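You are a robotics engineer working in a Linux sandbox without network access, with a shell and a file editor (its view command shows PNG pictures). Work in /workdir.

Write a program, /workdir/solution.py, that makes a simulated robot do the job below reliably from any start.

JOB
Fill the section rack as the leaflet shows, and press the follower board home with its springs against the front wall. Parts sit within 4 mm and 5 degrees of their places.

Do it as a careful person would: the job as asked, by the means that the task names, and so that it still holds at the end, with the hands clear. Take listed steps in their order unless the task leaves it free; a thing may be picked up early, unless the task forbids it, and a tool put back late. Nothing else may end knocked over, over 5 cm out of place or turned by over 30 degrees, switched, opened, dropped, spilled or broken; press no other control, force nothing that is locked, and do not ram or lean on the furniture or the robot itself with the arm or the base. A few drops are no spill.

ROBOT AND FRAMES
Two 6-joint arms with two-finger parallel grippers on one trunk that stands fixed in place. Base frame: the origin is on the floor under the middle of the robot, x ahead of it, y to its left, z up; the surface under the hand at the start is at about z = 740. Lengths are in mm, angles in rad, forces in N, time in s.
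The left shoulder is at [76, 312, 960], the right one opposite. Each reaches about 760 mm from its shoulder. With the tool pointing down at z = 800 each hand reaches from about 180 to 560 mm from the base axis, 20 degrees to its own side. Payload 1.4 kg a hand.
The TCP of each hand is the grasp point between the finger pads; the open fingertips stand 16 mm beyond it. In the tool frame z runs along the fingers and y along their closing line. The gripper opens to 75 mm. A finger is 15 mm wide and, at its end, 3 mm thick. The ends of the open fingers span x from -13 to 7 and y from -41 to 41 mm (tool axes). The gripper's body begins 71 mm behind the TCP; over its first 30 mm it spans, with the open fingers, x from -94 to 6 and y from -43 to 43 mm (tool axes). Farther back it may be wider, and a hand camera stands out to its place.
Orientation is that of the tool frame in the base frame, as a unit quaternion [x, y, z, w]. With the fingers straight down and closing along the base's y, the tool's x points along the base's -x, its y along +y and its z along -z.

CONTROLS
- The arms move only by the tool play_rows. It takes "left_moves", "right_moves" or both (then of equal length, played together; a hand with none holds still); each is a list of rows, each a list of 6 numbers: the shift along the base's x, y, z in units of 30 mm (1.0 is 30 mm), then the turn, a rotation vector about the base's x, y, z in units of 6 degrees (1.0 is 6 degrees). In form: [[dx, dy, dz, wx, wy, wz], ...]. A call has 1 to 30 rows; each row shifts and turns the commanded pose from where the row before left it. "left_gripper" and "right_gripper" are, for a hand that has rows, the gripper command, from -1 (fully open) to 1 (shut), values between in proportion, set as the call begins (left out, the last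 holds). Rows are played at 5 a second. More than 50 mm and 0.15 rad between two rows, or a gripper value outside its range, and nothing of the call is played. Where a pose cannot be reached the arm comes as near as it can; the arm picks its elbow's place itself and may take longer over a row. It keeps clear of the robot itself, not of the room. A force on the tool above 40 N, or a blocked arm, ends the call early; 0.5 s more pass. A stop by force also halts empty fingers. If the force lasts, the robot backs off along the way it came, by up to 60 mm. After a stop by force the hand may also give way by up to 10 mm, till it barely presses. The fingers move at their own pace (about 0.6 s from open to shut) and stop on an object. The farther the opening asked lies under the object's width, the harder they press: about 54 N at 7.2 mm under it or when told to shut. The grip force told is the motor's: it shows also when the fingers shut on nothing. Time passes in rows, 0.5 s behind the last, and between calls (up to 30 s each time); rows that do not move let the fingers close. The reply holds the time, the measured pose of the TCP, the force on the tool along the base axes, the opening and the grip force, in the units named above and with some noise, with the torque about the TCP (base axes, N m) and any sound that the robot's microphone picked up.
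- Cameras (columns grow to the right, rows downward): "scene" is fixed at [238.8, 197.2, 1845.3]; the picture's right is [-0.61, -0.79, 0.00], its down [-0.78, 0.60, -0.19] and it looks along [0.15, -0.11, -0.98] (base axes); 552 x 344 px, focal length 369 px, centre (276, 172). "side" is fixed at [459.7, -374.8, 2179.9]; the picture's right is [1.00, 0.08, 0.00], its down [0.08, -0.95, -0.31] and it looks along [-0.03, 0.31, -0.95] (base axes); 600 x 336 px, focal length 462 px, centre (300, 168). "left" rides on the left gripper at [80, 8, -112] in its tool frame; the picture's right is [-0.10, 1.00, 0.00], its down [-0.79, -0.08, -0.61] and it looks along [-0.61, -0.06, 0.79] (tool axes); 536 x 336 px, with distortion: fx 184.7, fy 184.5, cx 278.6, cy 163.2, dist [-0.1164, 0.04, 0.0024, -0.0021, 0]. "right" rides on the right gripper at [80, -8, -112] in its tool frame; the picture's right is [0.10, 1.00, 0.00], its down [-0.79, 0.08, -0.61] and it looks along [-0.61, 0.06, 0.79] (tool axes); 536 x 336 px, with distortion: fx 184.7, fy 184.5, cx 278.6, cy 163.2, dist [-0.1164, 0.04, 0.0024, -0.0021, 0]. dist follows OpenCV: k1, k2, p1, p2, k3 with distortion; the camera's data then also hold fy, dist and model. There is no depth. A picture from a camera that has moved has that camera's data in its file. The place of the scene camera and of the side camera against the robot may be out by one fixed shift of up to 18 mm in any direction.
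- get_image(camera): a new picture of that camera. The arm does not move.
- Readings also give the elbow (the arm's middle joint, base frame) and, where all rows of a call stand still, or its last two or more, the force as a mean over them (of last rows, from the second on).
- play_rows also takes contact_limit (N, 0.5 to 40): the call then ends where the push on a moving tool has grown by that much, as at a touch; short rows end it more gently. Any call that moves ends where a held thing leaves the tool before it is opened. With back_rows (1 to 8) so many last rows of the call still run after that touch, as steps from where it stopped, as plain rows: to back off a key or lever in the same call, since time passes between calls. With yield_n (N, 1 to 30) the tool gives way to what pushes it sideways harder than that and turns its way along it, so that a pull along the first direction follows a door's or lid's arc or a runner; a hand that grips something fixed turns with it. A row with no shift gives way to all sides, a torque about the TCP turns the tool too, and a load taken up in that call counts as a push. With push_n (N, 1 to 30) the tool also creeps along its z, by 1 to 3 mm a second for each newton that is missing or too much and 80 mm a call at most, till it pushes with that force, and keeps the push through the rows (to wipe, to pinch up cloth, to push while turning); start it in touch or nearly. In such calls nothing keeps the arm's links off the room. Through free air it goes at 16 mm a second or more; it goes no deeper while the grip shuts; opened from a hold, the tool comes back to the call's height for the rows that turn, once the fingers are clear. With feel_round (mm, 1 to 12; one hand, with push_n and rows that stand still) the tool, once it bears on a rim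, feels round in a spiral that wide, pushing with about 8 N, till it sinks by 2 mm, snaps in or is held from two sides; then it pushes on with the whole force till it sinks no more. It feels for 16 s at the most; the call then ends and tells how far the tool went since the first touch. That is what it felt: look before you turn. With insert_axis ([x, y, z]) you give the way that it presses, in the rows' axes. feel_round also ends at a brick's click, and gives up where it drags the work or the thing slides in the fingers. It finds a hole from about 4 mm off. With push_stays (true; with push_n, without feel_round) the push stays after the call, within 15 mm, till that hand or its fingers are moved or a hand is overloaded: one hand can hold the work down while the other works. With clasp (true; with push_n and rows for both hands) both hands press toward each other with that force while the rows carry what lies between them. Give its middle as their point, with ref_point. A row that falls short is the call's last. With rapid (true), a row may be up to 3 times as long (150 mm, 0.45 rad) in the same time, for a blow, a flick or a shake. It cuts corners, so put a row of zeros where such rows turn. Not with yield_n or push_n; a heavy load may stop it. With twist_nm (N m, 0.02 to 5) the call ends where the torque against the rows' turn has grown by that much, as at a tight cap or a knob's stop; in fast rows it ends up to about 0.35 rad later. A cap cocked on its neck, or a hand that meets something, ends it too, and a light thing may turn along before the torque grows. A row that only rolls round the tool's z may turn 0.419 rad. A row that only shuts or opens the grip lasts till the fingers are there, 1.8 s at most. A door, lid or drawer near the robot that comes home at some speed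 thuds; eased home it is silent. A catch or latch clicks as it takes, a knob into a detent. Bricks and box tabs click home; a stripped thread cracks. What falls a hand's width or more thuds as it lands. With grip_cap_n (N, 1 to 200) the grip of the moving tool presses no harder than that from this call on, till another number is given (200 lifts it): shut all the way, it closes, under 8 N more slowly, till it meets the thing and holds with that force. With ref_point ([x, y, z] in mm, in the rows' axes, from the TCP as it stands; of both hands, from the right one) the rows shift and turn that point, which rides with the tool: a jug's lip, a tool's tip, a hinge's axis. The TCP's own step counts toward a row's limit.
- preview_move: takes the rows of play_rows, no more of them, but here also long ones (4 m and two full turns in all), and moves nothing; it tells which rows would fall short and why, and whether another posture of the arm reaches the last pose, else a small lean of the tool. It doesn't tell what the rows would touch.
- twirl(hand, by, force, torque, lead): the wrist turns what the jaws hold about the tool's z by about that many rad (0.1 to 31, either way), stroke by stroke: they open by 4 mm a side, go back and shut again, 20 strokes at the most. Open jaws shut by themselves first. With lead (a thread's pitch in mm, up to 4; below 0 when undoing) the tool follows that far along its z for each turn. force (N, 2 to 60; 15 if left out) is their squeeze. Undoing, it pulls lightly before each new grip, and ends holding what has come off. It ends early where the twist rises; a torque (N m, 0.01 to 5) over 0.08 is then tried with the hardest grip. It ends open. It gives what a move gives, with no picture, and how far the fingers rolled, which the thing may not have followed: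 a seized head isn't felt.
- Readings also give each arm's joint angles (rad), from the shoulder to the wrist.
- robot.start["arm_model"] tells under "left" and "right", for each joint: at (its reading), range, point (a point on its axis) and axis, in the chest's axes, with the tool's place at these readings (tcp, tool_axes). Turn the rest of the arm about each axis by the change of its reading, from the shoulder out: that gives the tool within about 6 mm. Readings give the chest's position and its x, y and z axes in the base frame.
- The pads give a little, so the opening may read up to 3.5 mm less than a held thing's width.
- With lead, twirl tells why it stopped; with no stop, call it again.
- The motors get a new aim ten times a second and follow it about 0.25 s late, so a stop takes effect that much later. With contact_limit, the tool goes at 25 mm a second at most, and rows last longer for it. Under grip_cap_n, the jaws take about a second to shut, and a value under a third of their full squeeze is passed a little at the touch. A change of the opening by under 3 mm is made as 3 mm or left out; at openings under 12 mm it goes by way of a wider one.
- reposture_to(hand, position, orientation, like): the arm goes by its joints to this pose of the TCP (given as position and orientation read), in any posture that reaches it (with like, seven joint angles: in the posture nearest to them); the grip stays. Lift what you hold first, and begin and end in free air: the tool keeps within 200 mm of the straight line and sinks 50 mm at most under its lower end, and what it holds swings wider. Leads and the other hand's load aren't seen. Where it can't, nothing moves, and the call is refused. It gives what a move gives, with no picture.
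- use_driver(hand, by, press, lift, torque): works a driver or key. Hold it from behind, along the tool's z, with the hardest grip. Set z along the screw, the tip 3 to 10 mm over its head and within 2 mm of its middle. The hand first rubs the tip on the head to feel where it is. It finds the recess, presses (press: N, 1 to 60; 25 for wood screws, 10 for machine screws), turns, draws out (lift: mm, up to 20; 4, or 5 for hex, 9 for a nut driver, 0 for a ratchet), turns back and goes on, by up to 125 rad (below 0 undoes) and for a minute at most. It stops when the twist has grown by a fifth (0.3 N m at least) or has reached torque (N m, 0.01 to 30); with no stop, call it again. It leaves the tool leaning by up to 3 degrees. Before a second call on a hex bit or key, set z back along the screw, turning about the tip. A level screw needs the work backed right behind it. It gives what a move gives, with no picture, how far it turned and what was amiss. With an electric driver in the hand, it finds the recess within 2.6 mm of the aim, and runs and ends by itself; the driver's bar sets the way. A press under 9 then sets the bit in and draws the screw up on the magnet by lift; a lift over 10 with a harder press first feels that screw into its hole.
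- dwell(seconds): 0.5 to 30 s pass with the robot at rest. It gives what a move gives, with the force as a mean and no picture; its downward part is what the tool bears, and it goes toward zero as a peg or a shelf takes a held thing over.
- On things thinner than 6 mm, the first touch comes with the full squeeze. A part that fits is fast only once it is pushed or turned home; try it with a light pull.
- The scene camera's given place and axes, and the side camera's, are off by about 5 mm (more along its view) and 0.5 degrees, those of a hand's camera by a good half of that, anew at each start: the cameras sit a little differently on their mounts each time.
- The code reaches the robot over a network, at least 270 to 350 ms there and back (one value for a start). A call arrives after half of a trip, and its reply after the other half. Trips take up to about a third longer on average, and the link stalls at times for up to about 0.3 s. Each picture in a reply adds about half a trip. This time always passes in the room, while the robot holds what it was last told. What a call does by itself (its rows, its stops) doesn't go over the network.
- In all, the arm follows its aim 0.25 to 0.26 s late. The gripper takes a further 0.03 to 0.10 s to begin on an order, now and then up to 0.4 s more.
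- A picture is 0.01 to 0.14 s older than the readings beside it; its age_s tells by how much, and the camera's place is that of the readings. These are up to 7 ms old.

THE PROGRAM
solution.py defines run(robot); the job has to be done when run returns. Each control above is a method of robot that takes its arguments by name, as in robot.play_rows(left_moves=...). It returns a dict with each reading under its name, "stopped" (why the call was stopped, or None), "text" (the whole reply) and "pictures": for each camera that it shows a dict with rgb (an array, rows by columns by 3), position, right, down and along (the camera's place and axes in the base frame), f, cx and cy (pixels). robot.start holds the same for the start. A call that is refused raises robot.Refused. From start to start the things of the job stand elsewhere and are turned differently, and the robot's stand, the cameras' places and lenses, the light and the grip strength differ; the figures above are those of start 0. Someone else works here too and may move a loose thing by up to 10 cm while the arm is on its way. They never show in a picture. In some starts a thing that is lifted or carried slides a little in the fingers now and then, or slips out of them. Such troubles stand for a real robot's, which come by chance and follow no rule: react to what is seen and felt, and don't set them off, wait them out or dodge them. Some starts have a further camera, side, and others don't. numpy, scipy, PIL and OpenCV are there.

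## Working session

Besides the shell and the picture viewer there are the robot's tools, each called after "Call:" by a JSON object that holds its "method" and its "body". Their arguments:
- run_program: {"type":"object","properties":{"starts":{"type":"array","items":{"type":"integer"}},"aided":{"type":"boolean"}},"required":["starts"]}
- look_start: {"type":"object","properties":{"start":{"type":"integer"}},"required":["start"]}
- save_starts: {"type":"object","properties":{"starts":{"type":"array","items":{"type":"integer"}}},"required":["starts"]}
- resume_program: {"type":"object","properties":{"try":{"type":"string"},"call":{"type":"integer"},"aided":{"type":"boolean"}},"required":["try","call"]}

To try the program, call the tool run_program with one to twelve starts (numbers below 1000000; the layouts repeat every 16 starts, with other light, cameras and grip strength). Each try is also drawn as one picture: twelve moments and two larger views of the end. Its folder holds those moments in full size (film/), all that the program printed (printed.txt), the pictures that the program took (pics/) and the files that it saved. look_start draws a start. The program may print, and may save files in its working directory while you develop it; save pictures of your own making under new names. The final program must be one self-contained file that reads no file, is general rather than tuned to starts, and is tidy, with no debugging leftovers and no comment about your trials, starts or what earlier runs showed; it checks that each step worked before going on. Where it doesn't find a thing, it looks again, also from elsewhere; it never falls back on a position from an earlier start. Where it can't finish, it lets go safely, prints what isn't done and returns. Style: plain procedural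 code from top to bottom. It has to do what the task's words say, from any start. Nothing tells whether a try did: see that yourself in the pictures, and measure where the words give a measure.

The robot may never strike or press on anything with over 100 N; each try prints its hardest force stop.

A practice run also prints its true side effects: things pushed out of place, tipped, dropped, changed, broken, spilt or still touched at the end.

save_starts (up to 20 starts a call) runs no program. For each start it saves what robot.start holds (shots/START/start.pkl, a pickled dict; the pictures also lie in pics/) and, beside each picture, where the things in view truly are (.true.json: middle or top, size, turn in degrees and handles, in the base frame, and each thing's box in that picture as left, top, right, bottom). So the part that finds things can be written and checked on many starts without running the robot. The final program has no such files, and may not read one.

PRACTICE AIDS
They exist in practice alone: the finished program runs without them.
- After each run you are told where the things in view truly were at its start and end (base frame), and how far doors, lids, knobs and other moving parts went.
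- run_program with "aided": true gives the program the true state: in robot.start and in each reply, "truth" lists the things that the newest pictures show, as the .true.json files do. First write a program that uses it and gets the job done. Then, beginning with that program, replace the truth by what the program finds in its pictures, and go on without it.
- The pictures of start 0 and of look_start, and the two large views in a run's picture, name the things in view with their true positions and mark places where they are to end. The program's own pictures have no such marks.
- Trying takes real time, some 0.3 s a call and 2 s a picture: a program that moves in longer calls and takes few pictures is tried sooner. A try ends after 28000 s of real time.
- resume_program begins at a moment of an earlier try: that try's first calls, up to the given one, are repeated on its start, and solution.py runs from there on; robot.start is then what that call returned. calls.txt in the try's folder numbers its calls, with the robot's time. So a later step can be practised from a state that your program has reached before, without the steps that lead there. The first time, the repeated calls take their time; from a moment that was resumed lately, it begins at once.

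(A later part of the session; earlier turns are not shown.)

```bash
cd /workdir && cat src/10_geometry.py src/20_shapes.py
```

```text
from itertools import islice, product

import cv2
import numpy as np
from scipy.fft import fft2, ifft2
from scipy.ndimage import gaussian_filter
from scipy.spatial import cKDTree
from scipy.spatial.transform import Rotation

HANDS = ('left', 'right')
TABLE = 740.0
DOWN = np.diag([-1.0, 1.0, -1.0, 1.0])


class Trouble(Exception):
    """A step has not worked out."""


def need(condition, otherwise):
    if not condition:
        raise Trouble(otherwise)


# ---------------------------------------------------------------- poses

def pose(R=np.eye(3), p=(0, 0, 0)):
    M = np.eye(4)
    M[:3, :3], M[:3, 3] = R, p
    return M


def shift(x=0.0, y=0.0, z=0.0):
    return pose(p=(x, y, z))


def twist(v):
    """Pose from a shift (mm) and a rotation vector (rad)."""
    return pose(cv2.Rodrigues(np.array(v[3:], float))[0], v[:3])


def turn(x=0.0, y=0.0, z=0.0):
    """Pose from a rotation vector in degrees."""
    return twist(np.r_[0, 0, 0, np.radians([x, y, z])])


def about(axis, angles):
    """Poses turned about one axis (0, 1 or 2) by angles in rad."""
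    M = np.zeros(np.shape(angles) + (4, 4)) + np.eye(4)
    a, b = (axis + 1) % 3, (axis + 2) % 3
    M[..., a, a] = M[..., b, b] = np.cos(angles)
    M[..., b, a], M[..., a, b] = np.sin(angles), -np.sin(angles)
    return M


def untwist(M):
    return np.r_[M[:3, 3], Rotation.from_matrix(M[:3, :3]).as_rotvec()]


def inverse(M):
    return pose(M[:3, :3].T, -M[:3, :3].T @ M[:3, 3])


def carry(M):
    """The matrix that takes a twist in the frame M to the same motion as a twist in M's parent frame."""
    A = np.kron(np.eye(2), M[:3, :3])
    A[:3, 3:] = np.cross(M[:3, 3], M[:3, :3].T).T
    return A


def apply(M, points):
    return np.asarray(points, float) @ np.swapaxes(M[..., :3, :3], -1, -2) + M[..., None, :3, 3]


def spread_of(x, y, z, about_x, about_y, about_z):
    return np.r_[x, y, z, np.radians([about_x, about_y, about_z])]


def yaw_of(M):
    return np.degrees(np.arctan2(M[1, 0], M[0, 0]))


def upright(M, z):
    return shift(M[0, 3], M[1, 3], z) @ turn(z=yaw_of(M))


def grid(x0, x1, y0, y1, z0, z1, step=20.0):
    axes = [np.linspace(a, b, int(np.ceil((b - a) / step)) + 1) for a, b in ((x0, x1), (y0, y1), (z0, z1))]
    return np.stack(np.meshgrid(*axes), -1).reshape(-1, 3)


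def between(A, B, step=10.0):
    """Poses on the straight way from A to B, without A."""
    v = untwist(inverse(A) @ B)
    n = int(max(np.linalg.norm(v[:3]), 200 * np.linalg.norm(v[3:])) / step) + 1
    return np.array([A @ twist(v * k / n) for k in range(1, n + 1)])


# ---------------------------------------------------------------- arms

SIDE = {'left': 1, 'right': -1}
Q_LOW = np.array([-2.583, -1.536, 0.035, -1.536, 0.035, -2.059])
Q_HIGH = np.array([3.019, 2.059, 3.054, 1.536, 3.107, 2.059])
UPPER_ARM, FOREARM, FOREARM_BEND = 264.0, np.hypot(245, 60), np.arctan2(60, 245)
WRIST_LINK, WRIST_RADIUS, WRIST_TO_TCP = 74.0, 70.0, np.array([44.0, 0.0, 166.35])


def other(hand):
    return HANDS[hand == 'left']


def shoulder(hand):
    return np.array([60.0, 300.0 * SIDE[hand], 960.0])


def forward(hand, q):
    """Tool poses for joint angles (..., 6)."""
    s, q = SIDE[hand], np.asarray(q, float)
    heading, fore = -s * q[..., 0], q[..., 1] + q[..., 2] - FOREARM_BEND
    lean = np.pi - q[..., 1] - q[..., 2] - q[..., 3]
    r = 20 + UPPER_ARM * np.sin(q[..., 1]) + FOREARM * np.sin(fore) + WRIST_LINK * np.sin(lean)
    z = UPPER_ARM * np.cos(q[..., 1]) + FOREARM * np.cos(fore) - WRIST_LINK * np.cos(lean)
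    M = about(2, heading) @ about(1, -lean) @ about(0, s * (q[..., 4] - np.pi / 2)) @ about(2, s * q[..., 5]) @ DOWN
    M[..., :3, 3] = (np.stack([r * np.cos(heading), r * np.sin(heading), z], -1)
                     + shoulder(hand) + M[..., :3, :3] @ WRIST_TO_TCP)
    return M


def backward(hand, M):
    """Joint angles for tool poses (..., 4, 4); the elbow is past its end where they are too far."""
    s, R = SIDE[hand], M[..., :3, :3]
    w = M[..., :3, 3] - R @ WRIST_TO_TCP - shoulder(hand)
    heading = np.arctan2(w[..., 1], w[..., 0])
    c, n, d = np.cos(heading), np.sin(heading), R[..., 2]
    lean = np.arctan2(d[..., 0] * c + d[..., 1] * n, -d[..., 2])
    r = np.hypot(w[..., 0], w[..., 1]) - 20 - WRIST_LINK * np.sin(lean)
    z = w[..., 2] + WRIST_LINK * np.cos(lean)
    bend = np.arccos(np.clip((r * r + z * z - UPPER_ARM ** 2 - FOREARM ** 2) / (2 * UPPER_ARM * FOREARM), -1, 1))
    q2 = np.arctan2(r, z) - np.arctan2(FOREARM * np.sin(bend), UPPER_ARM + FOREARM * np.cos(bend))
    q3 = np.where(bend > 0.2, bend + FOREARM_BEND, -1.0)
    q4 = np.pi - lean - q2 - bend - FOREARM_BEND
    q5 = np.pi / 2 + s * np.arcsin(np.clip(d[..., 1] * c - d[..., 0] * n, -1, 1))
    x0 = np.stack([-np.cos(lean) * c, -np.cos(lean) * n, -np.sin(lean)], -1)
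    q6 = -s * np.arctan2((np.cross(x0, R[..., 0]) * d).sum(-1), (x0 * R[..., 0]).sum(-1))
    return np.stack([-s * heading, q2, q3, q4, q5, q6], -1)


def slack(q):
    """How far (rad) the joints are from their nearest end."""
    return np.minimum(q - Q_LOW, Q_HIGH - q).min(-1)


def loads(q):
    """The arm's own weight on shoulder, elbow and wrist, each about 1 when stretched out."""
    upper, fore, hand = np.sin(q[..., 1]), np.sin(q[..., 1] + q[..., 2] - 0.15), np.sin(q[..., 1:4].sum(-1))
    return np.stack([0.55 * upper + 0.4 * fore + 0.1 * hand, 0.8 * fore + 0.25 * hand, hand], -1)


# An arm's calibration: where the hand truly is, against what the motors read.
OFFSET, SAG, BASE, MOUNT, TRIM = slice(0, 6), slice(6, 9), slice(9, 15), slice(15, 21), slice(21, 27)
TRIM_SPREAD = spread_of(0.6, 0.6, 0.6, 0.2, 0.2, 0.2)
ARM_SPREAD = np.r_[np.radians([0.6, 0.8, 0.8, 3.5, 2.5, 3.0]), np.radians([0.5] * 3), spread_of(12, 8, 4, 0.4, 0.6, 0.1),
                   spread_of(2, 2, 3, 0.3, 0.3, 0.3), TRIM_SPREAD]


def joint_error(cal, q):
    error = np.zeros_like(q) + cal[OFFSET]
    error[..., 1:4] += cal[SAG] * (loads(q) - [0.6, 0.7, 0.0])
    return error


def base_of(hand, cal):
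    return shift(*shoulder(hand)) @ twist(cal[BASE]) @ shift(*-shoulder(hand))


def true_tool(hand, cal, q):
    return base_of(hand, cal) @ forward(hand, q + joint_error(cal, q)) @ twist(cal[TRIM])


def joints_for(hand, cal, M):
    """Motor angles that put the tool truly at M."""
    q = backward(hand, inverse(base_of(hand, cal)) @ M @ inverse(twist(cal[TRIM])))
    return q - joint_error(cal, q - cal[OFFSET])


# ---------------------------------------------------------------- shapes
# Each thing has its origin in the middle of its foot, x along its length and z up.
# The rack's x runs along the separators and its front wall is at -y. The follower's springs are at its -y.

RACK_HEIGHT, RACK_FLOOR, RACK_INNER = 116.0, 6.0, (109.0, 114.0)
SLOTS = (62.4, 11.0, -40.4)
HALF = {'rack': (121, 125), 'separator': (113, 1), 'follower': (108, 5), 'stand': (74, 22),
        'section': (54, 24), 'leaning section': (54, 24), 'tipped section': (54, 24), 'lying section': (54, 54)}
HEIGHT = {'rack': RACK_HEIGHT, 'separator': 88.0, 'follower': 108.0,
          'section': 108.0, 'leaning section': 108.0, 'tipped section': 108.0, 'lying section': 48.0}
FOOT = {kind: TABLE + 8 * (kind in ('separator', 'follower')) for kind in HEIGHT}
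NOTCH = 19.4
PLAIN, TOP, GROOVE = 0, 1, 2

# A finger from its tip back: z, thickness and the x of its slanted edge, in the tool frame.
FINGER = np.array([(16, 2.5, -3), (0, 6.5, -9), (-20, 12.5, -25), (-40, 20.5, -43), (-52, 24, -60), (-62, 24, -94)])


def box(x0, x1, y0, y1, z0, z1):
    return [(x0, y0, z0), (x1, y1, z1)]


def outline(x, y, z, style):
    """A level rectangle, run so that its inside lies to the left."""
    c = [(-x, -y, z), (x, -y, z), (x, y, z), (-x, y, z)]
    return [(c[k], c[(k + 1) % 4], style) for k in range(4)]


def shape_of(kind):
    """Edges (from, to, style) and solid boxes of a thing."""
    (x, y), h = HALF[kind], HEIGHT[kind]
    edges = outline(x, y, 0, PLAIN) + [((s * x, t * y, 0), (s * x, t * y, h), PLAIN) for s in (-1, 1) for t in (-1, 1)]
    boxes = [box(-x, x, -y, y, 0, h)]
    if kind == 'rack':
        a, b = RACK_INNER
        edges += outline(x, y, h, TOP) + [(q, p, style) for p, q, style in outline(a, b, h, TOP)]
        boxes = [box(-x, -a, -y, y, 0, h), box(a, x, -y, y, 0, h), box(-a, a, -y, -b, 0, h), box(-a, a, b, y, 0, h),
                 box(-14, 14, -b, b, 0, RACK_FLOOR), box(-a, -93, -b, b, 0, RACK_FLOOR), box(93, a, -b, b, 0, RACK_FLOOR)]
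        for s in (-1, 1):
            edges += [((s * 14, -s * b, RACK_FLOOR), (s * 14, s * b, RACK_FLOOR), TOP),
                      ((s * 93, s * b, RACK_FLOOR), (s * 93, -s * b, RACK_FLOOR), TOP),
                      ((16, s * b, 0), (91, s * b, 0), PLAIN), ((-16, s * b, 0), (-91, s * b, 0), PLAIN)]
            edges += [((s * a, slot, 22), (s * a, slot, h - 8), GROOVE) for slot in SLOTS]
    elif kind == 'leaning section':
        edges = [e for e in edges if e[0][0] == e[1][0]] + [((s * x, -y, h), (s * x, y, h), PLAIN) for s in (-1, 1)]
        boxes = [box(-x, x, -0.3, 0.3, 0, h)]
        for s, z in product((-1, 1), (0, h)):
            edges += [((-36, s * NOTCH, z), (36, s * NOTCH, z), PLAIN)]
        for s in (-1, 1):
            edges += [((s * 51, t, 3), (s * 51, t, h - 3), PLAIN) for t in (-0.3, 0.3)]
            edges += [((-51, t, 54 + s * 51), (51, t, 54 + s * 51), PLAIN) for t in (-0.3, 0.3)]
            boxes += [box(s * 52.5 - 1.5, s * 52.5 + 1.5, -y, y, 0, h), box(-x, x, -NOTCH, NOTCH, 52.5 + s * 52.5, 55.5 + s * 52.5)]
    elif kind == 'section':
        edges = [e for e in edges if e[0][0] == e[1][0]]
        boxes = [box(-x, x, -NOTCH, NOTCH, 0, h), box(-x, -46, -y, y, 0, h), box(46, x, -y, y, 0, h)]
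        for s in (-1, 1):
            edges += [((s * x, -s * y, h), (s * x, s * y, h), TOP),
                      ((s * 36, s * NOTCH, h), (-s * 36, s * NOTCH, h), TOP),
                      ((s * 53, s * y, h), (s * 47, s * y, h), TOP), ((-s * 47, s * y, h), (-s * 53, s * y, h), TOP),
                      ((s * 36, s * NOTCH, 0), (-s * 36, s * NOTCH, 0), PLAIN)]
    elif kind == 'tipped section':
        edges = outline(x, y, 0, PLAIN) + outline(x, y, h, TOP)
        edges += [((s * x, t * NOTCH, 18), (s * x, t * NOTCH, h - 18), PLAIN) for s in (-1, 1) for t in (-1, 1)]
        boxes = [box(-x, x, -NOTCH, NOTCH, 0, h), box(-x, x, -y, y, 0, 8), box(-x, x, -y, y, h - 8, h)]
    elif kind == 'lying section':
        edges = [e for e in edges if e[0][0] == e[1][0]]
        boxes = [box(-x, x, -y, y, 0, 24), box(-x, -51, -y, y, 0, h), box(51, x, -y, y, 0, h),
                 box(-x, x, -y, -51, 0, 24 + NOTCH), box(-x, x, 51, y, 0, 24 + NOTCH)]
        edges += outline(51, 51, 24.3, PLAIN)
        for s in (-1, 1):
            edges += [((s * x, -s * y, h), (s * x, s * y, h), TOP),
                      ((s * 36, s * y, 24 + NOTCH), (-s * 36, s * y, 24 + NOTCH), TOP),
                      ((s * 36, s * y, 24 - NOTCH), (-s * 36, s * y, 24 - NOTCH), PLAIN)]
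    else:
        edges += outline(x, y, h, TOP)
    return edges, boxes


def sampled(kind, step=5.0):
    """Points along the edges of a thing with their directions and styles, and its boxes."""
    edges, boxes = shape_of(kind)
    points, along, styles, numbers = [], [], [], []
    for number, (p, q, style) in enumerate(edges):
        d = np.subtract(q, p)
        n = max(2, int(np.linalg.norm(d) / step))
        points += [p + d * (k + 0.5) / n for k in range(n)]
        along += [d / np.linalg.norm(d)] * n
        styles += [style] * n
        numbers += [number] * n
    return {'points': np.array(points), 'along': np.array(along), 'style': np.array(styles),
            'edge': np.array(numbers), 'boxes': np.array(boxes, float)}


SHAPES = {kind: sampled(kind) for kind in HEIGHT}


def finger_points(side, opening):
    return np.array([(x, side * (opening / 2 + y), z) for z, thick, back in FINGER
                     for x in (back, 7) for y in (0, thick)], float)


def hand_boxes(opening):
    w = opening / 2
    return np.array([box(-94, 8, -46, 46, -220, -62), box(60, 102, -28, 28, -133, -89), box(-10, 7, -w - 7, w + 7, -5, 16),
                     box(-30, 7, -w - 14, w + 14, -25, -5), box(-62, 7, -w - 24, w + 24, -62, -25)], float)


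BODY = np.r_[grid(-94, 8, -46, 46, -101, -62), grid(55, 107, -33, 33, -138, -84), grid(-80, -8, -36, 36, -200, -125, 40)]
CORNERS = [(x, s * y, z) for s in (-1, 1)
           for x, y, z in ((102, 28, -133), (102, 28, -89), (-94, 46, -62), (-25, 42, -20), (0, 32, 16), (-80, 0, -200))]


def hand_points(opening):
    z = np.linspace(16, -62, 27)
    thick, back = (np.interp(-z, -FINGER[:, 0], FINGER[:, k]) for k in (1, 2))
    return np.concatenate([BODY] + [np.c_[7 + (back - 7) * u, side * (opening / 2 + thick * v), z]
                                    for side in (-1, 1) for u, v in ((0, 0), (0, 1), (0.5, 0.5), (1, 0))])


def body_room(hand, q):
    """How far the hand and its camera keep from the robot's shoulders and from the wider deck below them."""
    X = apply(forward(hand, q), CORNERS)
    return np.minimum(np.maximum(X[..., 0] - 170, X[..., 2] - 910), X[..., 0] - 110).min(-1)


def thing_points(kind):
    (x, y), h = HALF[kind], HEIGHT[kind]
    return grid(-x, x, -y, y, 0, h, 15.0)


def middle_of(kind, M):
    return apply(M, [(0, 0, HEIGHT[kind] / 2)])[0]


def foot_points(kind):
    x, y = HALF[kind]
    return grid(-x, x, -y, y, 0, 0, 15.0)


def clearance(points, solids):
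    """Least distance of points (..., n, 3) from the table and from solids (kind, pose); below 0 inside."""
    least = points[..., 2].min(-1) - TABLE
    for kind, M in solids:
        local = apply(inverse(M), points)
        for low, high in SHAPES[kind]['boxes']:
            out = np.abs(local - (low + high) / 2) - (high - low) / 2
            least = np.minimum(least, (np.linalg.norm(np.maximum(out, 0), axis=-1) + np.minimum(out.max(-1), 0)).min(-1))
    return least


def gap(points, kind, M):
    """Least level distance of points (..., n, 3) from the ground that a thing covers."""
    out = np.abs(apply(inverse(M), points)[..., :2]) - HALF[kind]
    return np.linalg.norm(np.maximum(out, 0), axis=-1).min(-1)
```

```bash
cd /workdir && cat src/40_motion.py src/50_paths.py
```

```text
# ---------------------------------------------------------------- moving
# A joint moves only once its command leads it by a friction band. Each move adds that lead, and
# learns from where the joint came to rest.

BAND = np.radians([0.45, 0.75, 0.55, 0.8, 0.7, 0.8])
BAND_PER_LOAD = np.radians([0.8, 0.6, 0.0])
SCATTER = np.radians([0.07, 0.14, 0.17, 0.17, 0.1, 0.1])
JOINT_SETS = [[j for j in range(6) if bits >> j & 1] for bits in range(1, 64)]
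TIP_MARKS = np.array([(40, 0, 10), (-40, 0, 10), (0, 0, -30)], float)


def read(W, reply):
    """Take in a reply. The coarse joint readings are sharpened by the fine reading of the tool's place."""
    W['reading'] = reply
    for hand in HANDS:
        q = np.delete(reply[hand + '_joint angles'], 2)
        places = forward(hand, q + np.eye(7, 6, -1) * 1e-4)[:, :3, 3]
        J = (places[1:] - places[0]).T / 1e-4
        W['joints'][hand] = q + J.T @ np.linalg.solve(J @ J.T + 1e4 * np.eye(3), reply[hand + '_position'] - places[0])
        W['opening'][hand] = reply[hand + '_gripper_width']


def new_world(robot):
    W = {'robot': robot, 'joints': {}, 'opening': {}, 'things': [], 'random': np.random.default_rng(0),
         'cal': {hand: np.zeros(len(ARM_SPREAD)) for hand in HANDS}, 'cov': np.diag(np.tile(ARM_SPREAD, 2) ** 2),
         'lead': {hand: np.zeros((2, 6)) for hand in HANDS}}
    for cal in W['cal'].values():
        cal[SAG], cal[BASE] = np.radians([0.4, -0.1, 0.6]), spread_of(0, 0, 0, 0, -0.5, 0)
    read(W, robot.start)
    W['trimmed_at'] = dict(W['joints'])
    W['command'] = {hand: forward(hand, W['joints'][hand]) for hand in HANDS}
    W['mount'] = {hand: inverse(W['command'][hand]) @ camera_of(robot.start['pictures'][hand]) for hand in HANDS}
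    return W


def lead_for(W, hand, q, way):
    """What to add to the command of joints that go up (1), down (-1) or are to rest (0)."""
    band = BAND.copy()
    band[1:4] += BAND_PER_LOAD * np.abs(loads(q))
    down, up = W['lead'][hand]
    return way * band + np.where(way > 0, up, np.where(way < 0, down, (up + down) / 2))


def play(W, hand, commands):
    """Send joint commands as rows."""
    rows, last = [], W['command'][hand]
    for M in forward(hand, np.clip(commands, Q_LOW + 0.004, Q_HIGH - 0.004)):
        for step in between(last, M, 29.0 if np.linalg.norm(M[:3, 3] - last[:3, 3]) < 49 else 25.0):
            # the robot takes rows to 0.1 mm and 0.0001 rad
            moved = np.round(step[:3, 3] - last[:3, 3], 1)
            turned = np.round(untwist(step @ inverse(last))[3:], 4)
            rows.append(np.r_[moved / 30, np.degrees(turned) / 6].tolist())
            last = pose(twist(np.r_[0, 0, 0, turned])[:3, :3] @ last[:3, :3], last[:3, 3] + moved)
    for first in range(0, len(rows), 30):
        reply = W['robot'].play_rows(**{hand + '_moves': rows[first:first + 30]})
        read(W, reply)
        W['command'][hand] = forward(hand, W['joints'][hand])
        need(not reply['stopped'] and 'out of reach' not in reply['text'], f"the {hand} arm stopped short: {reply['stopped']}")
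    W['command'][hand] = last


def anchor(W, hand):
    """Rows count from the last commanded pose, which a stop leaves unsure. This sets it anew."""
    M = forward(hand, W['joints'][hand])
    read(W, W['robot'].reposture_to(hand=hand, position=M[:3, 3].tolist(), like=list(W['reading'][hand + '_joint angles']),
                                    orientation=Rotation.from_matrix(M[:3, :3]).as_quat().tolist()))
    W['command'][hand] = M


def follow(W, hand, path, learn=False):
    """Lead the joints along a path of motor angles, one row each."""
    held, way, commands = W['joints'][hand], np.zeros(6), []
    for q in path:
        moving = np.abs(q - held) > 0.0006
        way, held = np.where(moving, np.sign(q - held), way), np.where(moving, q, held)
        commands.append(q + lead_for(W, hand, q, way))
    goal = path[-1]
    play(W, hand, np.array(commands + [commands[-1]] * 3 + [goal + lead_for(W, hand, goal, np.zeros(6))]))
    if learn:
        missed = np.clip(goal - W['joints'][hand], -0.01, 0.01) * [way < 0, way > 0]
        W['lead'][hand] = np.clip(W['lead'][hand] + 0.6 * missed, -0.02, 0.02)


def go_through(W, hand, tools, step=15.0, learn=False):
    """Take the tool in straight lines through poses."""
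    tools = [tool_of(W, hand)] + tools
    path = joints_for(hand, W['cal'][hand], np.concatenate([between(A, B, step) for A, B in zip(tools, tools[1:])]))
    need(slack(path).min() > -0.02, f'a pose is out of the {hand} arm\'s reach')
    follow(W, hand, path, learn)


def shove(W, hand, goal):
    """Take the tool to a goal against a load, giving the soft joints more lead as they trail, and relax there."""
    lag = np.zeros(6)
    for q in joints_for(hand, W['cal'][hand], between(tool_of(W, hand), goal, 8)):
        follow(W, hand, [q + lag])
        lag = np.clip(0.8 * lag + 0.8 * (q - W['joints'][hand]), -0.3, 0.3)
    follow(W, hand, [W['joints'][hand]])


def misses(M, goal, marks):
    """The ways (mm) that marks on the tool have to go from M to the goal; height counts half."""
    return (apply(goal, marks) - apply(M, marks)) * [1, 1, 0.5]


def error_to(W, hand, goal, marks=TIP_MARKS):
    return np.linalg.norm(misses(tool_of(W, hand), goal, marks), axis=1).max()


def nudge(W, hand, goal, marks):
    """Motor angles that bring the marks near the goal by moving few joints."""
    q, here = W['joints'][hand], tool_of(W, hand)
    miss = misses(here, goal, marks).ravel()
    J = misses(here, true_tool(hand, W['cal'][hand], q + np.eye(6) * 1e-4), marks).reshape(6, -1).T / 1e-4
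    nudges = [(np.inf, q)]
    for joints in JOINT_SETS:
        dq = np.zeros(6)
        dq[joints] = np.linalg.solve(J[:, joints].T @ J[:, joints] + 400 * np.eye(len(joints)), J[:, joints].T @ miss)
        if slack(q + dq) > 0:
            nudges.append((((miss - J @ dq) ** 2).sum() + 0.3 * ((J * SCATTER)[:, joints] ** 2).sum(), q + dq))
    return min(nudges, key=lambda result: result[0])[1]


def settle(W, hand, goal, within, marks=TIP_MARKS):
    """Bring marks on the tool to where they are at the goal. Where it sticks, it hops."""
    for attempt in range(12):
        error = error_to(W, hand, goal, marks)
        if error < within:
            return
        if error > 3.5 and attempt % 4 == 3:
            go_through(W, hand, [shift(z=9) @ tool_of(W, hand), shift(z=9) @ goal, shift(z=3) @ goal], 5)
        elif error > 6:
            go_through(W, hand, [goal], learn=True)
        else:
            follow(W, hand, [nudge(W, hand, goal, marks)], learn=True)
    need(error_to(W, hand, goal, marks) < 5, f'the {hand} hand does not come to its goal')


def set_grip(W, hand, opening):
    read(W, W['robot'].play_rows(**{hand + '_moves': [[0] * 6] * 5, hand + '_gripper': max(-1.0, 1 - opening / 37.5)}))


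def snap(W, hand):
    return make_view(W, hand, W['robot'].get_image(camera=hand)['pictures'][hand])


# ---------------------------------------------------------------- ways through the air

CEILING = TABLE + RACK_HEIGHT
MARGIN = np.radians(2.5)


def carried_points(W, hand):
    thing = held_by(W, hand)
    load = [apply(thing['pose'], thing_points(thing['kind']))] if thing else []
    return np.concatenate([hand_points(W['opening'][hand])] + load)


def joint_steps(a, b, step=0.07):
    n = int(np.abs((b - a) * [1, 1, 0.8, 0.6, 0.6, 0.5]).max() / step) + 1
    return a + (b - a) * np.arange(1, n + 1)[:, None] / n


def raised(W, hand, q, points, height):
    """The same arm with its shoulder raised until all points are above a height."""
    q = q.copy()
    for _ in range(8):
        short = height - apply(true_tool(hand, W['cal'][hand], q), points)[..., 2].min(-1)
        q[..., 1] -= np.maximum(short, 0) / 500
    return q


def way_up(W, hand, start, height):
    """Motor angles that lift the hand's or its load's lowest point straight up, leaning outward where the wrist needs it."""
    points, M = carried_points(W, hand), start
    low = apply(M, points)
    low = low[low[:, 2] < low[:, 2].min() + 8].mean(0)
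    out = np.r_[low[:2] - shoulder(hand)[:2], 0]
    axis = np.cross(out / np.linalg.norm(out), [0, 0, 1])
    path, lean = [joints_for(hand, W['cal'][hand], start)], 0.0
    while apply(M, points)[:, 2].min() < height:
        for lean in np.arange(lean, 40):
            M = shift(*low + [0, 0, 12 * len(path)]) @ turn(*axis * lean) @ shift(*-low) @ start
            q = joints_for(hand, W['cal'][hand], M)
            if slack(q) > min(MARGIN, slack(path[0])):
                break
        else:
            break
        path.append(q)
    return path


def is_in_reach(W, hand, M):
    q = joints_for(hand, W['cal'][hand], M)
    return slack(q) > 0 and body_room(hand, q) > -5


def ceiling_for(W, hand, M):
    """How high things reach on a hand's way to M. A lost section may lie on the rack.

    The other hand's load counts where the way begins or ends at it."""
    things, load = loose(W), held_by(W, other(hand))
    if load and gap(np.array([tool_of(W, hand), M])[:, :3, 3], load['kind'], pose_of(W, load)) < 60:
        things.append(load)
    tops = [apply(pose_of(W, t), thing_points(t['kind']))[:, 2].max() for t in things]
    return max([CEILING + 65 * (missing(W, 'section') > 0)] + tops)


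def travel(W, hand, M, floor=TABLE):
    """Take the hand, with what it holds, over everything on the table and down to M, but not below a floor."""
    need(is_in_reach(W, hand, M), f'a pose is out of the {hand} arm\'s reach')
    points, ceiling = carried_points(W, hand), ceiling_for(W, hand, M)
    goal = raised(W, hand, joints_for(hand, W['cal'][hand], M), points, floor)
    path = way_up(W, hand, tool_of(W, hand), ceiling + 12)[1:]
    start = path[-1] if path else W['joints'][hand]
    over = raised(W, hand, np.r_[[start], joint_steps(start, goal)], points, ceiling + 32)
    path += list(joint_steps(start, over[0], 0.04)) + list(over) + [over[-1]] + list(joint_steps(over[-1], goal, 0.025))
    follow(W, hand, np.array(path))


def aim(W, hand, eye, target):
    """The tool's pose that has its camera at the eye and the target in the free part of the picture."""
    d = np.subtract(target, eye)
    M = turn(z=np.degrees(np.arctan2(d[1], d[0]))) @ turn(y=20 - np.degrees(np.arctan2(np.hypot(d[0], d[1]), -d[2]))) @ DOWN
    return shift(*(eye - apply(M, [W['mount'][hand][:3, 3]])[0])) @ M


def park(W, hand):
    s = SIDE[hand]
    travel(W, hand, aim(W, hand, (220, 380 * s, 1100), (420, 400 * s, 800)), CEILING + 32)


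def watch(W, hand, busy):
    """Take the idle hand to where its camera shows the rack from the side, clear of the other hand's poses."""
    middle = apply(rack_of(W)['pose'], [(0, 0, 130)])[0]
    room = cKDTree(apply(np.array(busy), carried_points(W, other(hand))).reshape(-1, 3))
    for aside in (220, 260, 300, 350, 400, 460) * (hand in free_hands(W)):
        goal = aim(W, hand, (max(middle[0] - 200, 190), middle[1] + aside * SIDE[hand], 1060), middle)
        if is_in_reach(W, hand, goal) and room.query(apply(goal, hand_points(75)))[0].min() > 90:
            if error_to(W, hand, goal) > 20:
                travel(W, hand, goal)
                set_grip(W, hand, 75)
            return
    park(W, hand)
```

```bash
cd /workdir && cat src/60_plan.py
```

```text
# ---------------------------------------------------------------- places and grasps

SEAT = {'section': RACK_FLOOR, 'separator': 16.0, 'follower': RACK_FLOOR}
SEPARATOR_TOP = SEAT['separator'] + HEIGHT['separator']
ROWS = (SLOTS[0] + 25.7, SLOTS[1] + 25.7, SLOTS[2] + 25.7, SLOTS[2] - 25.4)
COLUMNS = (-54.3, 54.3)
# The leaflet's order; the places of one step may be filled in any order.
STEPS = ([('separator', [shift(0, y, SEAT['separator'])]) for y in SLOTS]
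         + [('section', [shift(x, y, SEAT['section']) for x in COLUMNS]) for y in ROWS]
         + [('follower', [shift(0, -97.5, SEAT['follower'])])])
TIP = {'section': 5.0, 'separator': 4.0, 'follower': 2.5}


def pinch(x, y, z, heading, lean, tilt=0, depth=0):
    """The tool in a thing's frame, with its fingertips so deep past a point. It leans about its closing line."""
    return shift(x, y, z) @ turn(z=heading) @ turn(x=tilt) @ turn(y=lean) @ DOWN @ shift(z=depth - 16)


def grasp_set(width, grasps):
    poses, costs = zip(*grasps)
    return {'width': width, 'poses': np.array(poses), 'costs': np.array(costs, float)}


def top_grasps(kind, width, depth, aside, tilts, span):
    """Grasps across a part's top edge that keep the fingers within a span of its middle."""
    grasps = []
    for heading, lean, tilt, along in product((0, 180), range(-35, 36, 5), tilts, (0, -0.5, 0.5, -1, 1)):
        M = pinch(along * aside, 0, HEIGHT[kind] - 1.5, heading, lean, tilt, depth + width / 2 * abs(np.sin(np.radians(tilt))))
        points = apply(M, hand_points(width))
        if np.abs(points[points[:, 2] < HEIGHT[kind] + 3, 0]).max() < span:
            grasps.append((M, (lean / 25) ** 2 + (tilt / 9) ** 2 + 0.7 * along ** 2))
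    return grasp_set(width, grasps)


def wall_grasps():
    """Grasps on a side wall of a section, slanting down into either face, with the inner finger clear of rails and comb."""
    grasps, lying = [], shift(z=TABLE)
    for x, s, lean in product((-52.5, 52.5), (1, -1), range(36, 73, 6)):
        M = pinch(x, -13, 52, 90 * s, -lean * s)
        if clearance(apply(lying @ LIES['lying section'][0] @ M, hand_points(21)), [('lying section', lying)]) > 3:
            grasps += [(turn(z=face) @ M, 3 + ((lean - 50) / 20) ** 2) for face in (0, 180)]
    return grasp_set(3.0, grasps)


# The frames of a fallen section in which a rail is its top.
LIES = {'leaning section': [np.eye(4)],
        'lying section': [turn(z=angle) @ shift(0, -54, 24) @ turn(x=-90) for angle in (0, 180)],
        'tipped section': [turn(z=angle) @ shift(-54, 0, 54) @ turn(y=90) for angle in (0, 180)]}
TOPS = {'section': top_grasps('section', 2 * NOTCH, 17, 15, (0, -5, 5, -10, 10, -18, 18), 29),
        'separator': top_grasps('separator', 2.0, 20, 50, (0,), 110),
        'follower': top_grasps('follower', 10.0, 12, 25, (0,), 55),
        'tipped section': top_grasps('tipped section', 48.0, 10, 15, (0, -10, 10), 40),
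        'lying section': grasp_set(3.0, [(turn(z=side) @ pinch(52.5, 0, rim - 1.5, heading, lean, 0, 14), (lean / 25) ** 2)
                                         for side, rim in zip((0, 90, 180, 270), (48, 24 + NOTCH) * 2)
                                         for heading, lean in product((90, -90), range(-30, 31, 15))])}
TOPS['leaning section'] = TOPS['section']
# In the rack there is room for the fingertips only.
NIPS = dict(TOPS, section=top_grasps('section', 2 * NOTCH, 8, 15, (0, -5, 5, -10, 10), 29))
WALLS = wall_grasps()
SHOULDERS = grasp_set(48.0, [(turn(z=end) @ pinch(52.5, 0, 95, 90 - 90 * s, lean * s, 0, 12), 2 + ((lean - 45) / 20) ** 2)
                             for end, s, lean in product((0, 180), (1, -1), range(25, 66, 10))])
ENDS = grasp_set(10.0, [(turn(z=end) @ pinch(x, 0, HEIGHT['follower'] - 1.5, 90 - 90 * s, lean * s, 0, 15), (x / 50) ** 2)
                        for end, s, x, lean in product((0, 180), (1, -1), (90, 96), (45, 55))])
# The middles of the rack's rims, each with its y toward the inside.
RIM_FRAMES = [turn(z=side) @ shift(0, -out, RACK_HEIGHT) for side, out in ((0, 119.5), (90, 115), (180, 119.5), (270, 115))]
RIMS = grasp_set(11.5, [(rim @ pinch(0, 0, 0, heading, lean, 0, 18), (lean / 20) ** 2)
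                        for rim, heading, lean in product(RIM_FRAMES, (0, 180), (0, -15, 15))])
PUSHES = grasp_set(75.0, [(pinch(0, -14, 0, heading, lean, 0, 15), (lean / 20) ** 2)
                          for heading, lean in product((90, -90), (0, -10, 10))])


def posed(kind, place, x, y, height, tip_x=0.0, tip_y=0.0):
    """A pose beside a place in the rack, tipped about the rack's axes, with its lowest corner at a height."""
    M = turn(x=tip_x) @ turn(y=tip_y)
    low = apply(M, foot_points(kind))[:, 2].min()
    return shift(place[0, 3] + x, place[1, 3] + y, height - low) @ M @ pose(place[:3, :3])


def neighbours(W, place):
    return [t for t in placed(W) if t['place'][1, 3] == place[1, 3] and t['place'][0, 3] != place[0, 3]]


def low_end(W, hand, place):
    """The sign of the rack's x at the end that goes in first: the one at a neighbour, or at a side wall, or the nearer one."""
    x = -place[0, 3] if neighbours(W, place) else place[0, 3]
    return np.sign(x or apply(inverse(rack_of(W)['pose']), [shoulder(hand)])[0, 0])


def arrival(W, hand, kind, place):
    return posed(kind, place, 0, 0, RACK_HEIGHT + 20, 0, TIP[kind] * low_end(W, hand, place))


def open_places(W, places):
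    return [M for M in places if not any(np.allclose(M[:3, 3], t['place'][:3, 3]) for t in placed(W))]


# ---------------------------------------------------------------- choosing what to do
# A way is a thing, a hand, a grasp and a goal, with a cost that grows as the arm loses its sureness.

def strain(W, hand, tools, bent):
    """The cost of being near a joint's end or the body, or of an elbow bent by less than so many degrees, at the worst pose."""
    q = joints_for(hand, W['cal'][hand], np.array(tools))
    spare, elbow, room = np.degrees(slack(q).min(0)), np.degrees(q[..., 2].min(0)), body_room(hand, q).min(0)
    cost = 0.6 * np.maximum(0, 9 - spare) + (np.maximum(0, bent - elbow) / 8) ** 2 + 0.2 * np.maximum(0, 20 - room)
    return np.where((spare > 2.5) & (room > 2), cost, np.inf)


def picking(W, hand, tools):
    return strain(W, hand, [tools, tools @ shift(z=-40), shift(z=25) @ tools], 48)


def placing(W, rack, hand, kind, place, grasps):
    poses = [place, arrival(W, hand, kind, place), posed(kind, place, 0, 0, SEPARATOR_TOP)]
    poses += [posed(kind, place, 0, 0, SEPARATOR_TOP, 8)] * (kind == 'section')
    return strain(W, hand, [rack @ M @ grasps for M in poses], 62)


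def spins(kind, places):
    return [place @ turn(z=angle) for place in places for angle in ((0,) if kind == 'follower' else (0, 180))]


def solids_but(W, thing):
    return [(t['kind'], t['pose']) for t in W['things'] if t is not thing and not t['hand']]


def best_of(costs, count):
    return [k for k in np.argsort(costs)[:count] if np.isfinite(costs[k])]


def has_room(W, way, M):
    """Whether the open hand and the wrist can come down to the grasp on the thing at M, and leave it again."""
    at, solids = M @ way['grasp'], solids_but(W, way['thing'])
    tools = np.array([at, at @ shift(z=-20), at @ shift(z=-40), shift(z=30) @ at @ shift(z=-40)])
    return (clearance(apply(tools, [-WRIST_TO_TCP]), solids).min() > WRIST_RADIUS
            and clearance(apply(tools, hand_points(way['width'] + way['spare'])), solids).min() > way['spare'] / 3 - 4)


def ways_with(thing, hand, grasps, costs, count, spare=18, **more):
    """The cheapest ways to take a thing with one of a set of grasps, with the fingers opened so much wider than it."""
    return [dict(more, cost=costs[k], thing=thing, hand=hand, grasp=grasps['poses'][k], width=grasps['width'], spare=spare)
            for k in best_of(costs, count)]


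def cheapest(ways):
    return sorted(ways, key=lambda way: way['cost'])


def picks(W, thing):
    """Ways to take a loose part that have room."""
    kind, ways = thing['kind'], []
    sets = [TOPS[kind]] * int(thing['pose'][2, 2] > 0.75)
    if kind == 'section':
        sets.append(SHOULDERS if abs(thing['pose'][2, 0]) > 0.7 else WALLS)
    for hand, grasps in product(free_hands(W), sets):
        costs = grasps['costs'] + picking(W, hand, thing['pose'] @ grasps['poses'])
        roomy = ways_with(thing, hand, grasps, costs, 24) + ways_with(thing, hand, grasps, costs + 3, 24, 10)
        ways += list(islice((way for way in roomy if has_room(W, way, thing['pose'])), 8))
    return ways


def release_height(W, thing, place, grasp, opening, tip=0):
    """The lowest height in the rack at which the fingers have room to let go of a part, or None."""
    heights = np.arange(place[2, 3], 36)
    tools = np.array([rack_of(W)['pose'] @ posed(thing['kind'], place, 0, 0, height, tip) @ grasp for height in heights])
    fits = clearance(apply(tools, hand_points(opening)), solids_but(W, thing)) > 1
    return heights[fits.argmax()] if fits.any() else None


def ways_in(W, rack, kind, places, count):
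    """The cheapest ways to bring a loose part of a kind to one of the places."""
    things, grasps, ways = loose(W, kind), TOPS[kind], []
    for hand in HANDS:
        taking = [grasps['costs'] + picking(W, hand, thing['pose'] @ grasps['poses']) for thing in things]
        for place in spins(kind, places):
            put = placing(W, rack, hand, kind, place, grasps['poses'])
            for thing, pick in zip(things, taking):
                ways += ways_with(thing, hand, grasps, pick + put, count, goal=place)
    return cheapest(ways)


def best_way_in(W, kind, places):
    for way in ways_in(W, rack_of(W)['pose'], kind, places, 12):
        if (has_room(W, way, way['thing']['pose'])
                and release_height(W, way['thing'], way['goal'], way['grasp'], way['width'] + 4) is not None):
            return way
    return None


def best_place(W, thing, places):
    """The (cost, place) that suits the hold on a thing best."""
    rack, kind, hold = rack_of(W)['pose'], thing['kind'], inverse(thing['pose'])
    return min(((placing(W, rack, thing['hand'], kind, M, hold), M) for M in spins(kind, places)), key=lambda pair: pair[0])


def easiest_hold(W, rack, kind, places, hands=HANDS):
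    """The (cost, hand, grasp) that suits one of the places best, wherever the part may come from."""
    grasps = TOPS[kind]
    holds = [(grasps['costs'] + placing(W, rack, hand, kind, place, grasps['poses']), hand) for hand in hands for place in places]
    costs, hand = min(holds, key=lambda hold: hold[0].min())
    return costs.min(), hand, grasps['poses'][costs.argmin()]


def free_spots(W, thing, keep_out):
    """Poses on the known part of the table where a thing stands well clear of everything else, and the toll to get there."""
    (low, high), M = W['table'], thing['home'] if thing['hand'] else thing['pose']
    spots = np.array([shift(*p) for p in grid(low[0], high[0], low[1], high[1], TABLE, TABLE)])
    spots = (spots[:, None] @ about(2, np.radians(yaw_of(M) + np.arange(0, 360, 15)))).reshape(-1, 4, 4)
    feet = apply(spots, foot_points(thing['kind']))
    borne = apply(spots, foot_points(thing['kind']) * [0.6, 0.6, 1])[..., :2]
    free = ((borne > low) & (borne < high)).all((1, 2))
    for solid in solids_but(W, thing) + W['stands'] + keep_out:
        free[free] = gap(feet[free], *solid) > 18
    spots = spots[free]
    return spots, np.linalg.norm(spots[:, :3, 3] - M[:3, 3], axis=1) / 150 + (3 - (spots * M)[:, :3, :3].sum((1, 2))) / 2


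def best_move(W, things, keep_out, next_hold=None):
    """The cheapest way to stand one of the things on a free spot, from which a hand can take it with a next grasp."""
    ways = []
    for thing in things:
        spots, toll = free_spots(W, thing, keep_out)
        if next_hold:
            toll = toll + 2 * picking(W, next_hold[0], spots @ next_hold[1])
        spots, toll = spots[best_of(toll, 5000)], toll[best_of(toll, 5000)]
        for way in picks(W, thing):
            costs = way['cost'] + toll + picking(W, way['hand'], spots @ way['grasp'])
            ways += [dict(way, cost=costs[n], goal=spots[n]) for n in best_of(costs, 500)]
    for way in cheapest(ways):
        if all(has_room(W, dict(way, grasp=grasp, spare=18), way['goal']) for grasp in [way['grasp'], *(next_hold or ())[1:]]):
            return way
    return None


def best_spot(W, thing):
    """A free spot for a held section, not the same one each time, or None."""
    spots, toll = free_spots(W, thing, [])
    way = {'thing': thing, 'grasp': inverse(thing['pose']), 'width': thing['width'], 'spare': 18}
    costs = toll + picking(W, thing['hand'], spots @ way['grasp']) + W['random'].uniform(0, 1, len(spots))
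    return next((spots[n] for n in best_of(costs, 500) if has_room(W, way, spots[n])), None)


def best_righting(W, things):
    """The cheapest way to stand a fallen one of the things up, or else to lay it where a slanting hand can do so."""
    ways, fallen = [], [thing for thing in things if thing['kind'] in LIES]
    for thing, lie in [(thing, lie) for thing in fallen for lie in LIES[thing['kind']]]:
        trial = fork(W)
        section = trial['things'][W['things'].index(thing)]
        section.update(kind='section', pose=thing['pose'] @ lie)
        way = best_move(trial, [section], [])
        ways += [dict(way, thing=thing, lie=lie)] if way else []
    for thing, hand in product([] if ways else fallen, HANDS):
        slanting = LIES[thing['kind']][0] @ (SHOULDERS if thing['kind'] == 'tipped section' else WALLS)['poses']
        way = best_move(W, [thing], [], (hand, slanting[np.abs(slanting[:, 2, 2] + 0.7).argmin()]))
        ways += [way] if way else []
    return min(ways, key=lambda way: way['cost'], default=None)


def best_takeover(W, thing, giver, hold, places):
    """The cheapest way for the other hand to take a board, at a spot in the air, that the giver has in a hold."""
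    hand, kind, grasps, ways = other(giver), thing['kind'], TOPS[thing['kind']], []
    spots = np.array([shift(*p) for p in grid(240, 440, -160, 160, CEILING + 15, CEILING + 15)])
    spots = (spots[:, None] @ about(2, np.radians(range(0, 360, 15)))).reshape(-1, 4, 4)
    giving, points = picking(W, giver, spots @ hold), hand_points(grasps['width'] + 18)
    room = cKDTree(apply(hold, points)).query(apply(grasps['poses'], points))[0].min(1)
    for place in spins(kind, places):
        costs = grasps['costs'] + placing(W, rack_of(W)['pose'], hand, kind, place, grasps['poses'])
        for way in ways_with(thing, hand, grasps, np.where(room > 35, costs + 100 / (room + 1), np.inf), 6):
            toll = giving + picking(W, hand, spots @ way['grasp'])
            ways += [dict(way, cost=way['cost'] + toll[n], goal=spots[n]) for n in best_of(toll, 1)]
    return min(ways, key=lambda way: way['cost'], default=None)


def best_offer(W, thing, places):
    """The cheapest way to take the follower by an end, so that the other hand can take it over."""
    ways = []
    for hand in HANDS:
        for way in ways_with(thing, hand, ENDS, ENDS['costs'] + picking(W, hand, thing['pose'] @ ENDS['poses']), 24):
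            taking = has_room(W, way, thing['pose']) and best_takeover(W, thing, hand, way['grasp'], places)
            ways += [dict(way, cost=way['cost'] + taking['cost'], goal=taking['goal'])] if taking else []
    return min(ways, key=lambda way: way['cost'], default=None)


def best_regrasp(W, thing):
    """The cheapest way to take a part that is in the rack by its top again. Little play for the fingertips counts against it."""
    grasps, ways = NIPS[thing['kind']], []
    for hand, spare in product(HANDS, (3.5, 6, 10)):
        costs = grasps['costs'] + sum(picking(W, hand, M @ grasps['poses'])
                                      for M in (thing['pose'], rack_of(W)['pose'] @ thing['place']))
        points = hand_points(grasps['width'] + spare)
        tips = apply(thing['pose'] @ grasps['poses'], points[points[:, 2] > 10])
        play = np.clip(clearance(tips, solids_but(W, thing)), 0.1, spare / 2)
        ways += ways_with(thing, hand, grasps, costs + 10 / play + W['random'].uniform(0, 1, len(costs)), 20, spare)
    return next((way for way in cheapest(ways) if has_room(W, way, thing['pose'])), None)


def in_the_way(W, goal):
    """The ground that the rack sweeps on its way to a goal, and the loose things that it would hit or shut in."""
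    swept, trial, blockers = [('rack', M) for M in between(rack_of(W)['pose'], goal, 20)], fork(W), []
    rack_of(trial)['pose'] = goal
    for thing, copy in zip(loose(W), loose(trial)):
        gaps = [gap(apply(thing['pose'], foot_points(thing['kind'])), *solid) for solid in swept]
        if min(gaps) < 7 or (gaps[-1] < 40 and not any(way['cost'] < 8 for way in picks(trial, copy)) and picks(W, thing)):
            blockers.append(thing)
    return swept, blockers


def rack_cost(W, rack):
    """What it costs to fill the open places with the rack at a pose."""
    costs = []
    for kind, places in STEPS:
        for place in open_places(W, places) if loose(W, kind) else []:
            left, right = (min(easiest_hold(W, rack, kind, [place], [hand])[0], 20) for hand in HANDS)
            if kind == 'section':
                costs.append(0.9 * min(left, right) + 0.1 * max(left, right))
            else:
                ways = ways_in(W, rack, kind, [place], 1)
                costs.append(ways[0]['cost'] if ways else min(left, right) + (5 if kind == 'follower' else 30))
    return max(costs, default=0) + 0.1 * sum(costs)


def best_rack_move(W):
    """The way to drag the rack that pays best, or None if it may stay. Sections may be in that way."""
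    rack, grasps = rack_of(W), RIMS
    best, least = None, rack_cost(W, rack['pose']) - 1
    for dx, dy in product(range(0, -161, -20), range(-60, 61, 20)):
        goal = shift(dx, dy) @ rack['pose']
        cost = np.hypot(dx, dy) / 35
        if cost < least and apply(goal, foot_points('rack'))[:, 0].min() > max(W['table'][0][0] - 30, 215):
            cost += rack_cost(W, goal)
            blockers = in_the_way(W, goal)[1] if cost < least else []
            cost += sum(1.5 if t['kind'] == 'section' else np.inf for t in blockers)
            if cost < least:
                best, least = goal, cost
    ways = []
    for hand in free_hands(W) if best is not None else []:
        costs = grasps['costs'] + sum(picking(W, hand, M @ grasps['poses']) for M in (rack['pose'], best))
        # a pull from the front keeps the rack straight
        costs += (rack['pose'] @ grasps['poses'])[:, 0, 3] / 50
        ways += ways_with(rack, hand, grasps, costs, 10, goal=best)
    return next((way for way in cheapest(ways) if has_room(W, way, rack['pose'])), None)


def best_push(W, home):
    """The way to push the rack square to one of its nearer walls until it is just short of its home, or None if it is near."""
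    rack, ways = rack_of(W), []
    rims = [rim for rim in RIM_FRAMES if (rack['pose'] @ rim)[0, 1] > -0.5]
    distance, rim = max((((home - rack['pose'])[:, 3] @ (rack['pose'] @ rim)[:, 1], rim) for rim in rims), key=lambda pair: pair[0])
    if distance < 25:
        return None
    goal, grasps = rack['pose'] @ shift(*rim[:3, 1] * distance), dict(PUSHES, poses=rim @ PUSHES['poses'])
    for hand in HANDS:
        costs = grasps['costs'] + sum(picking(W, hand, M @ grasps['poses']) for M in (rack['pose'], goal))
        ways += ways_with(rack, hand, grasps, costs, 1, goal=goal, clear=shift(*rim[:3, 1] * -10))
    need(ways, 'no hand can push the rack back')
    return cheapest(ways)[0]
```

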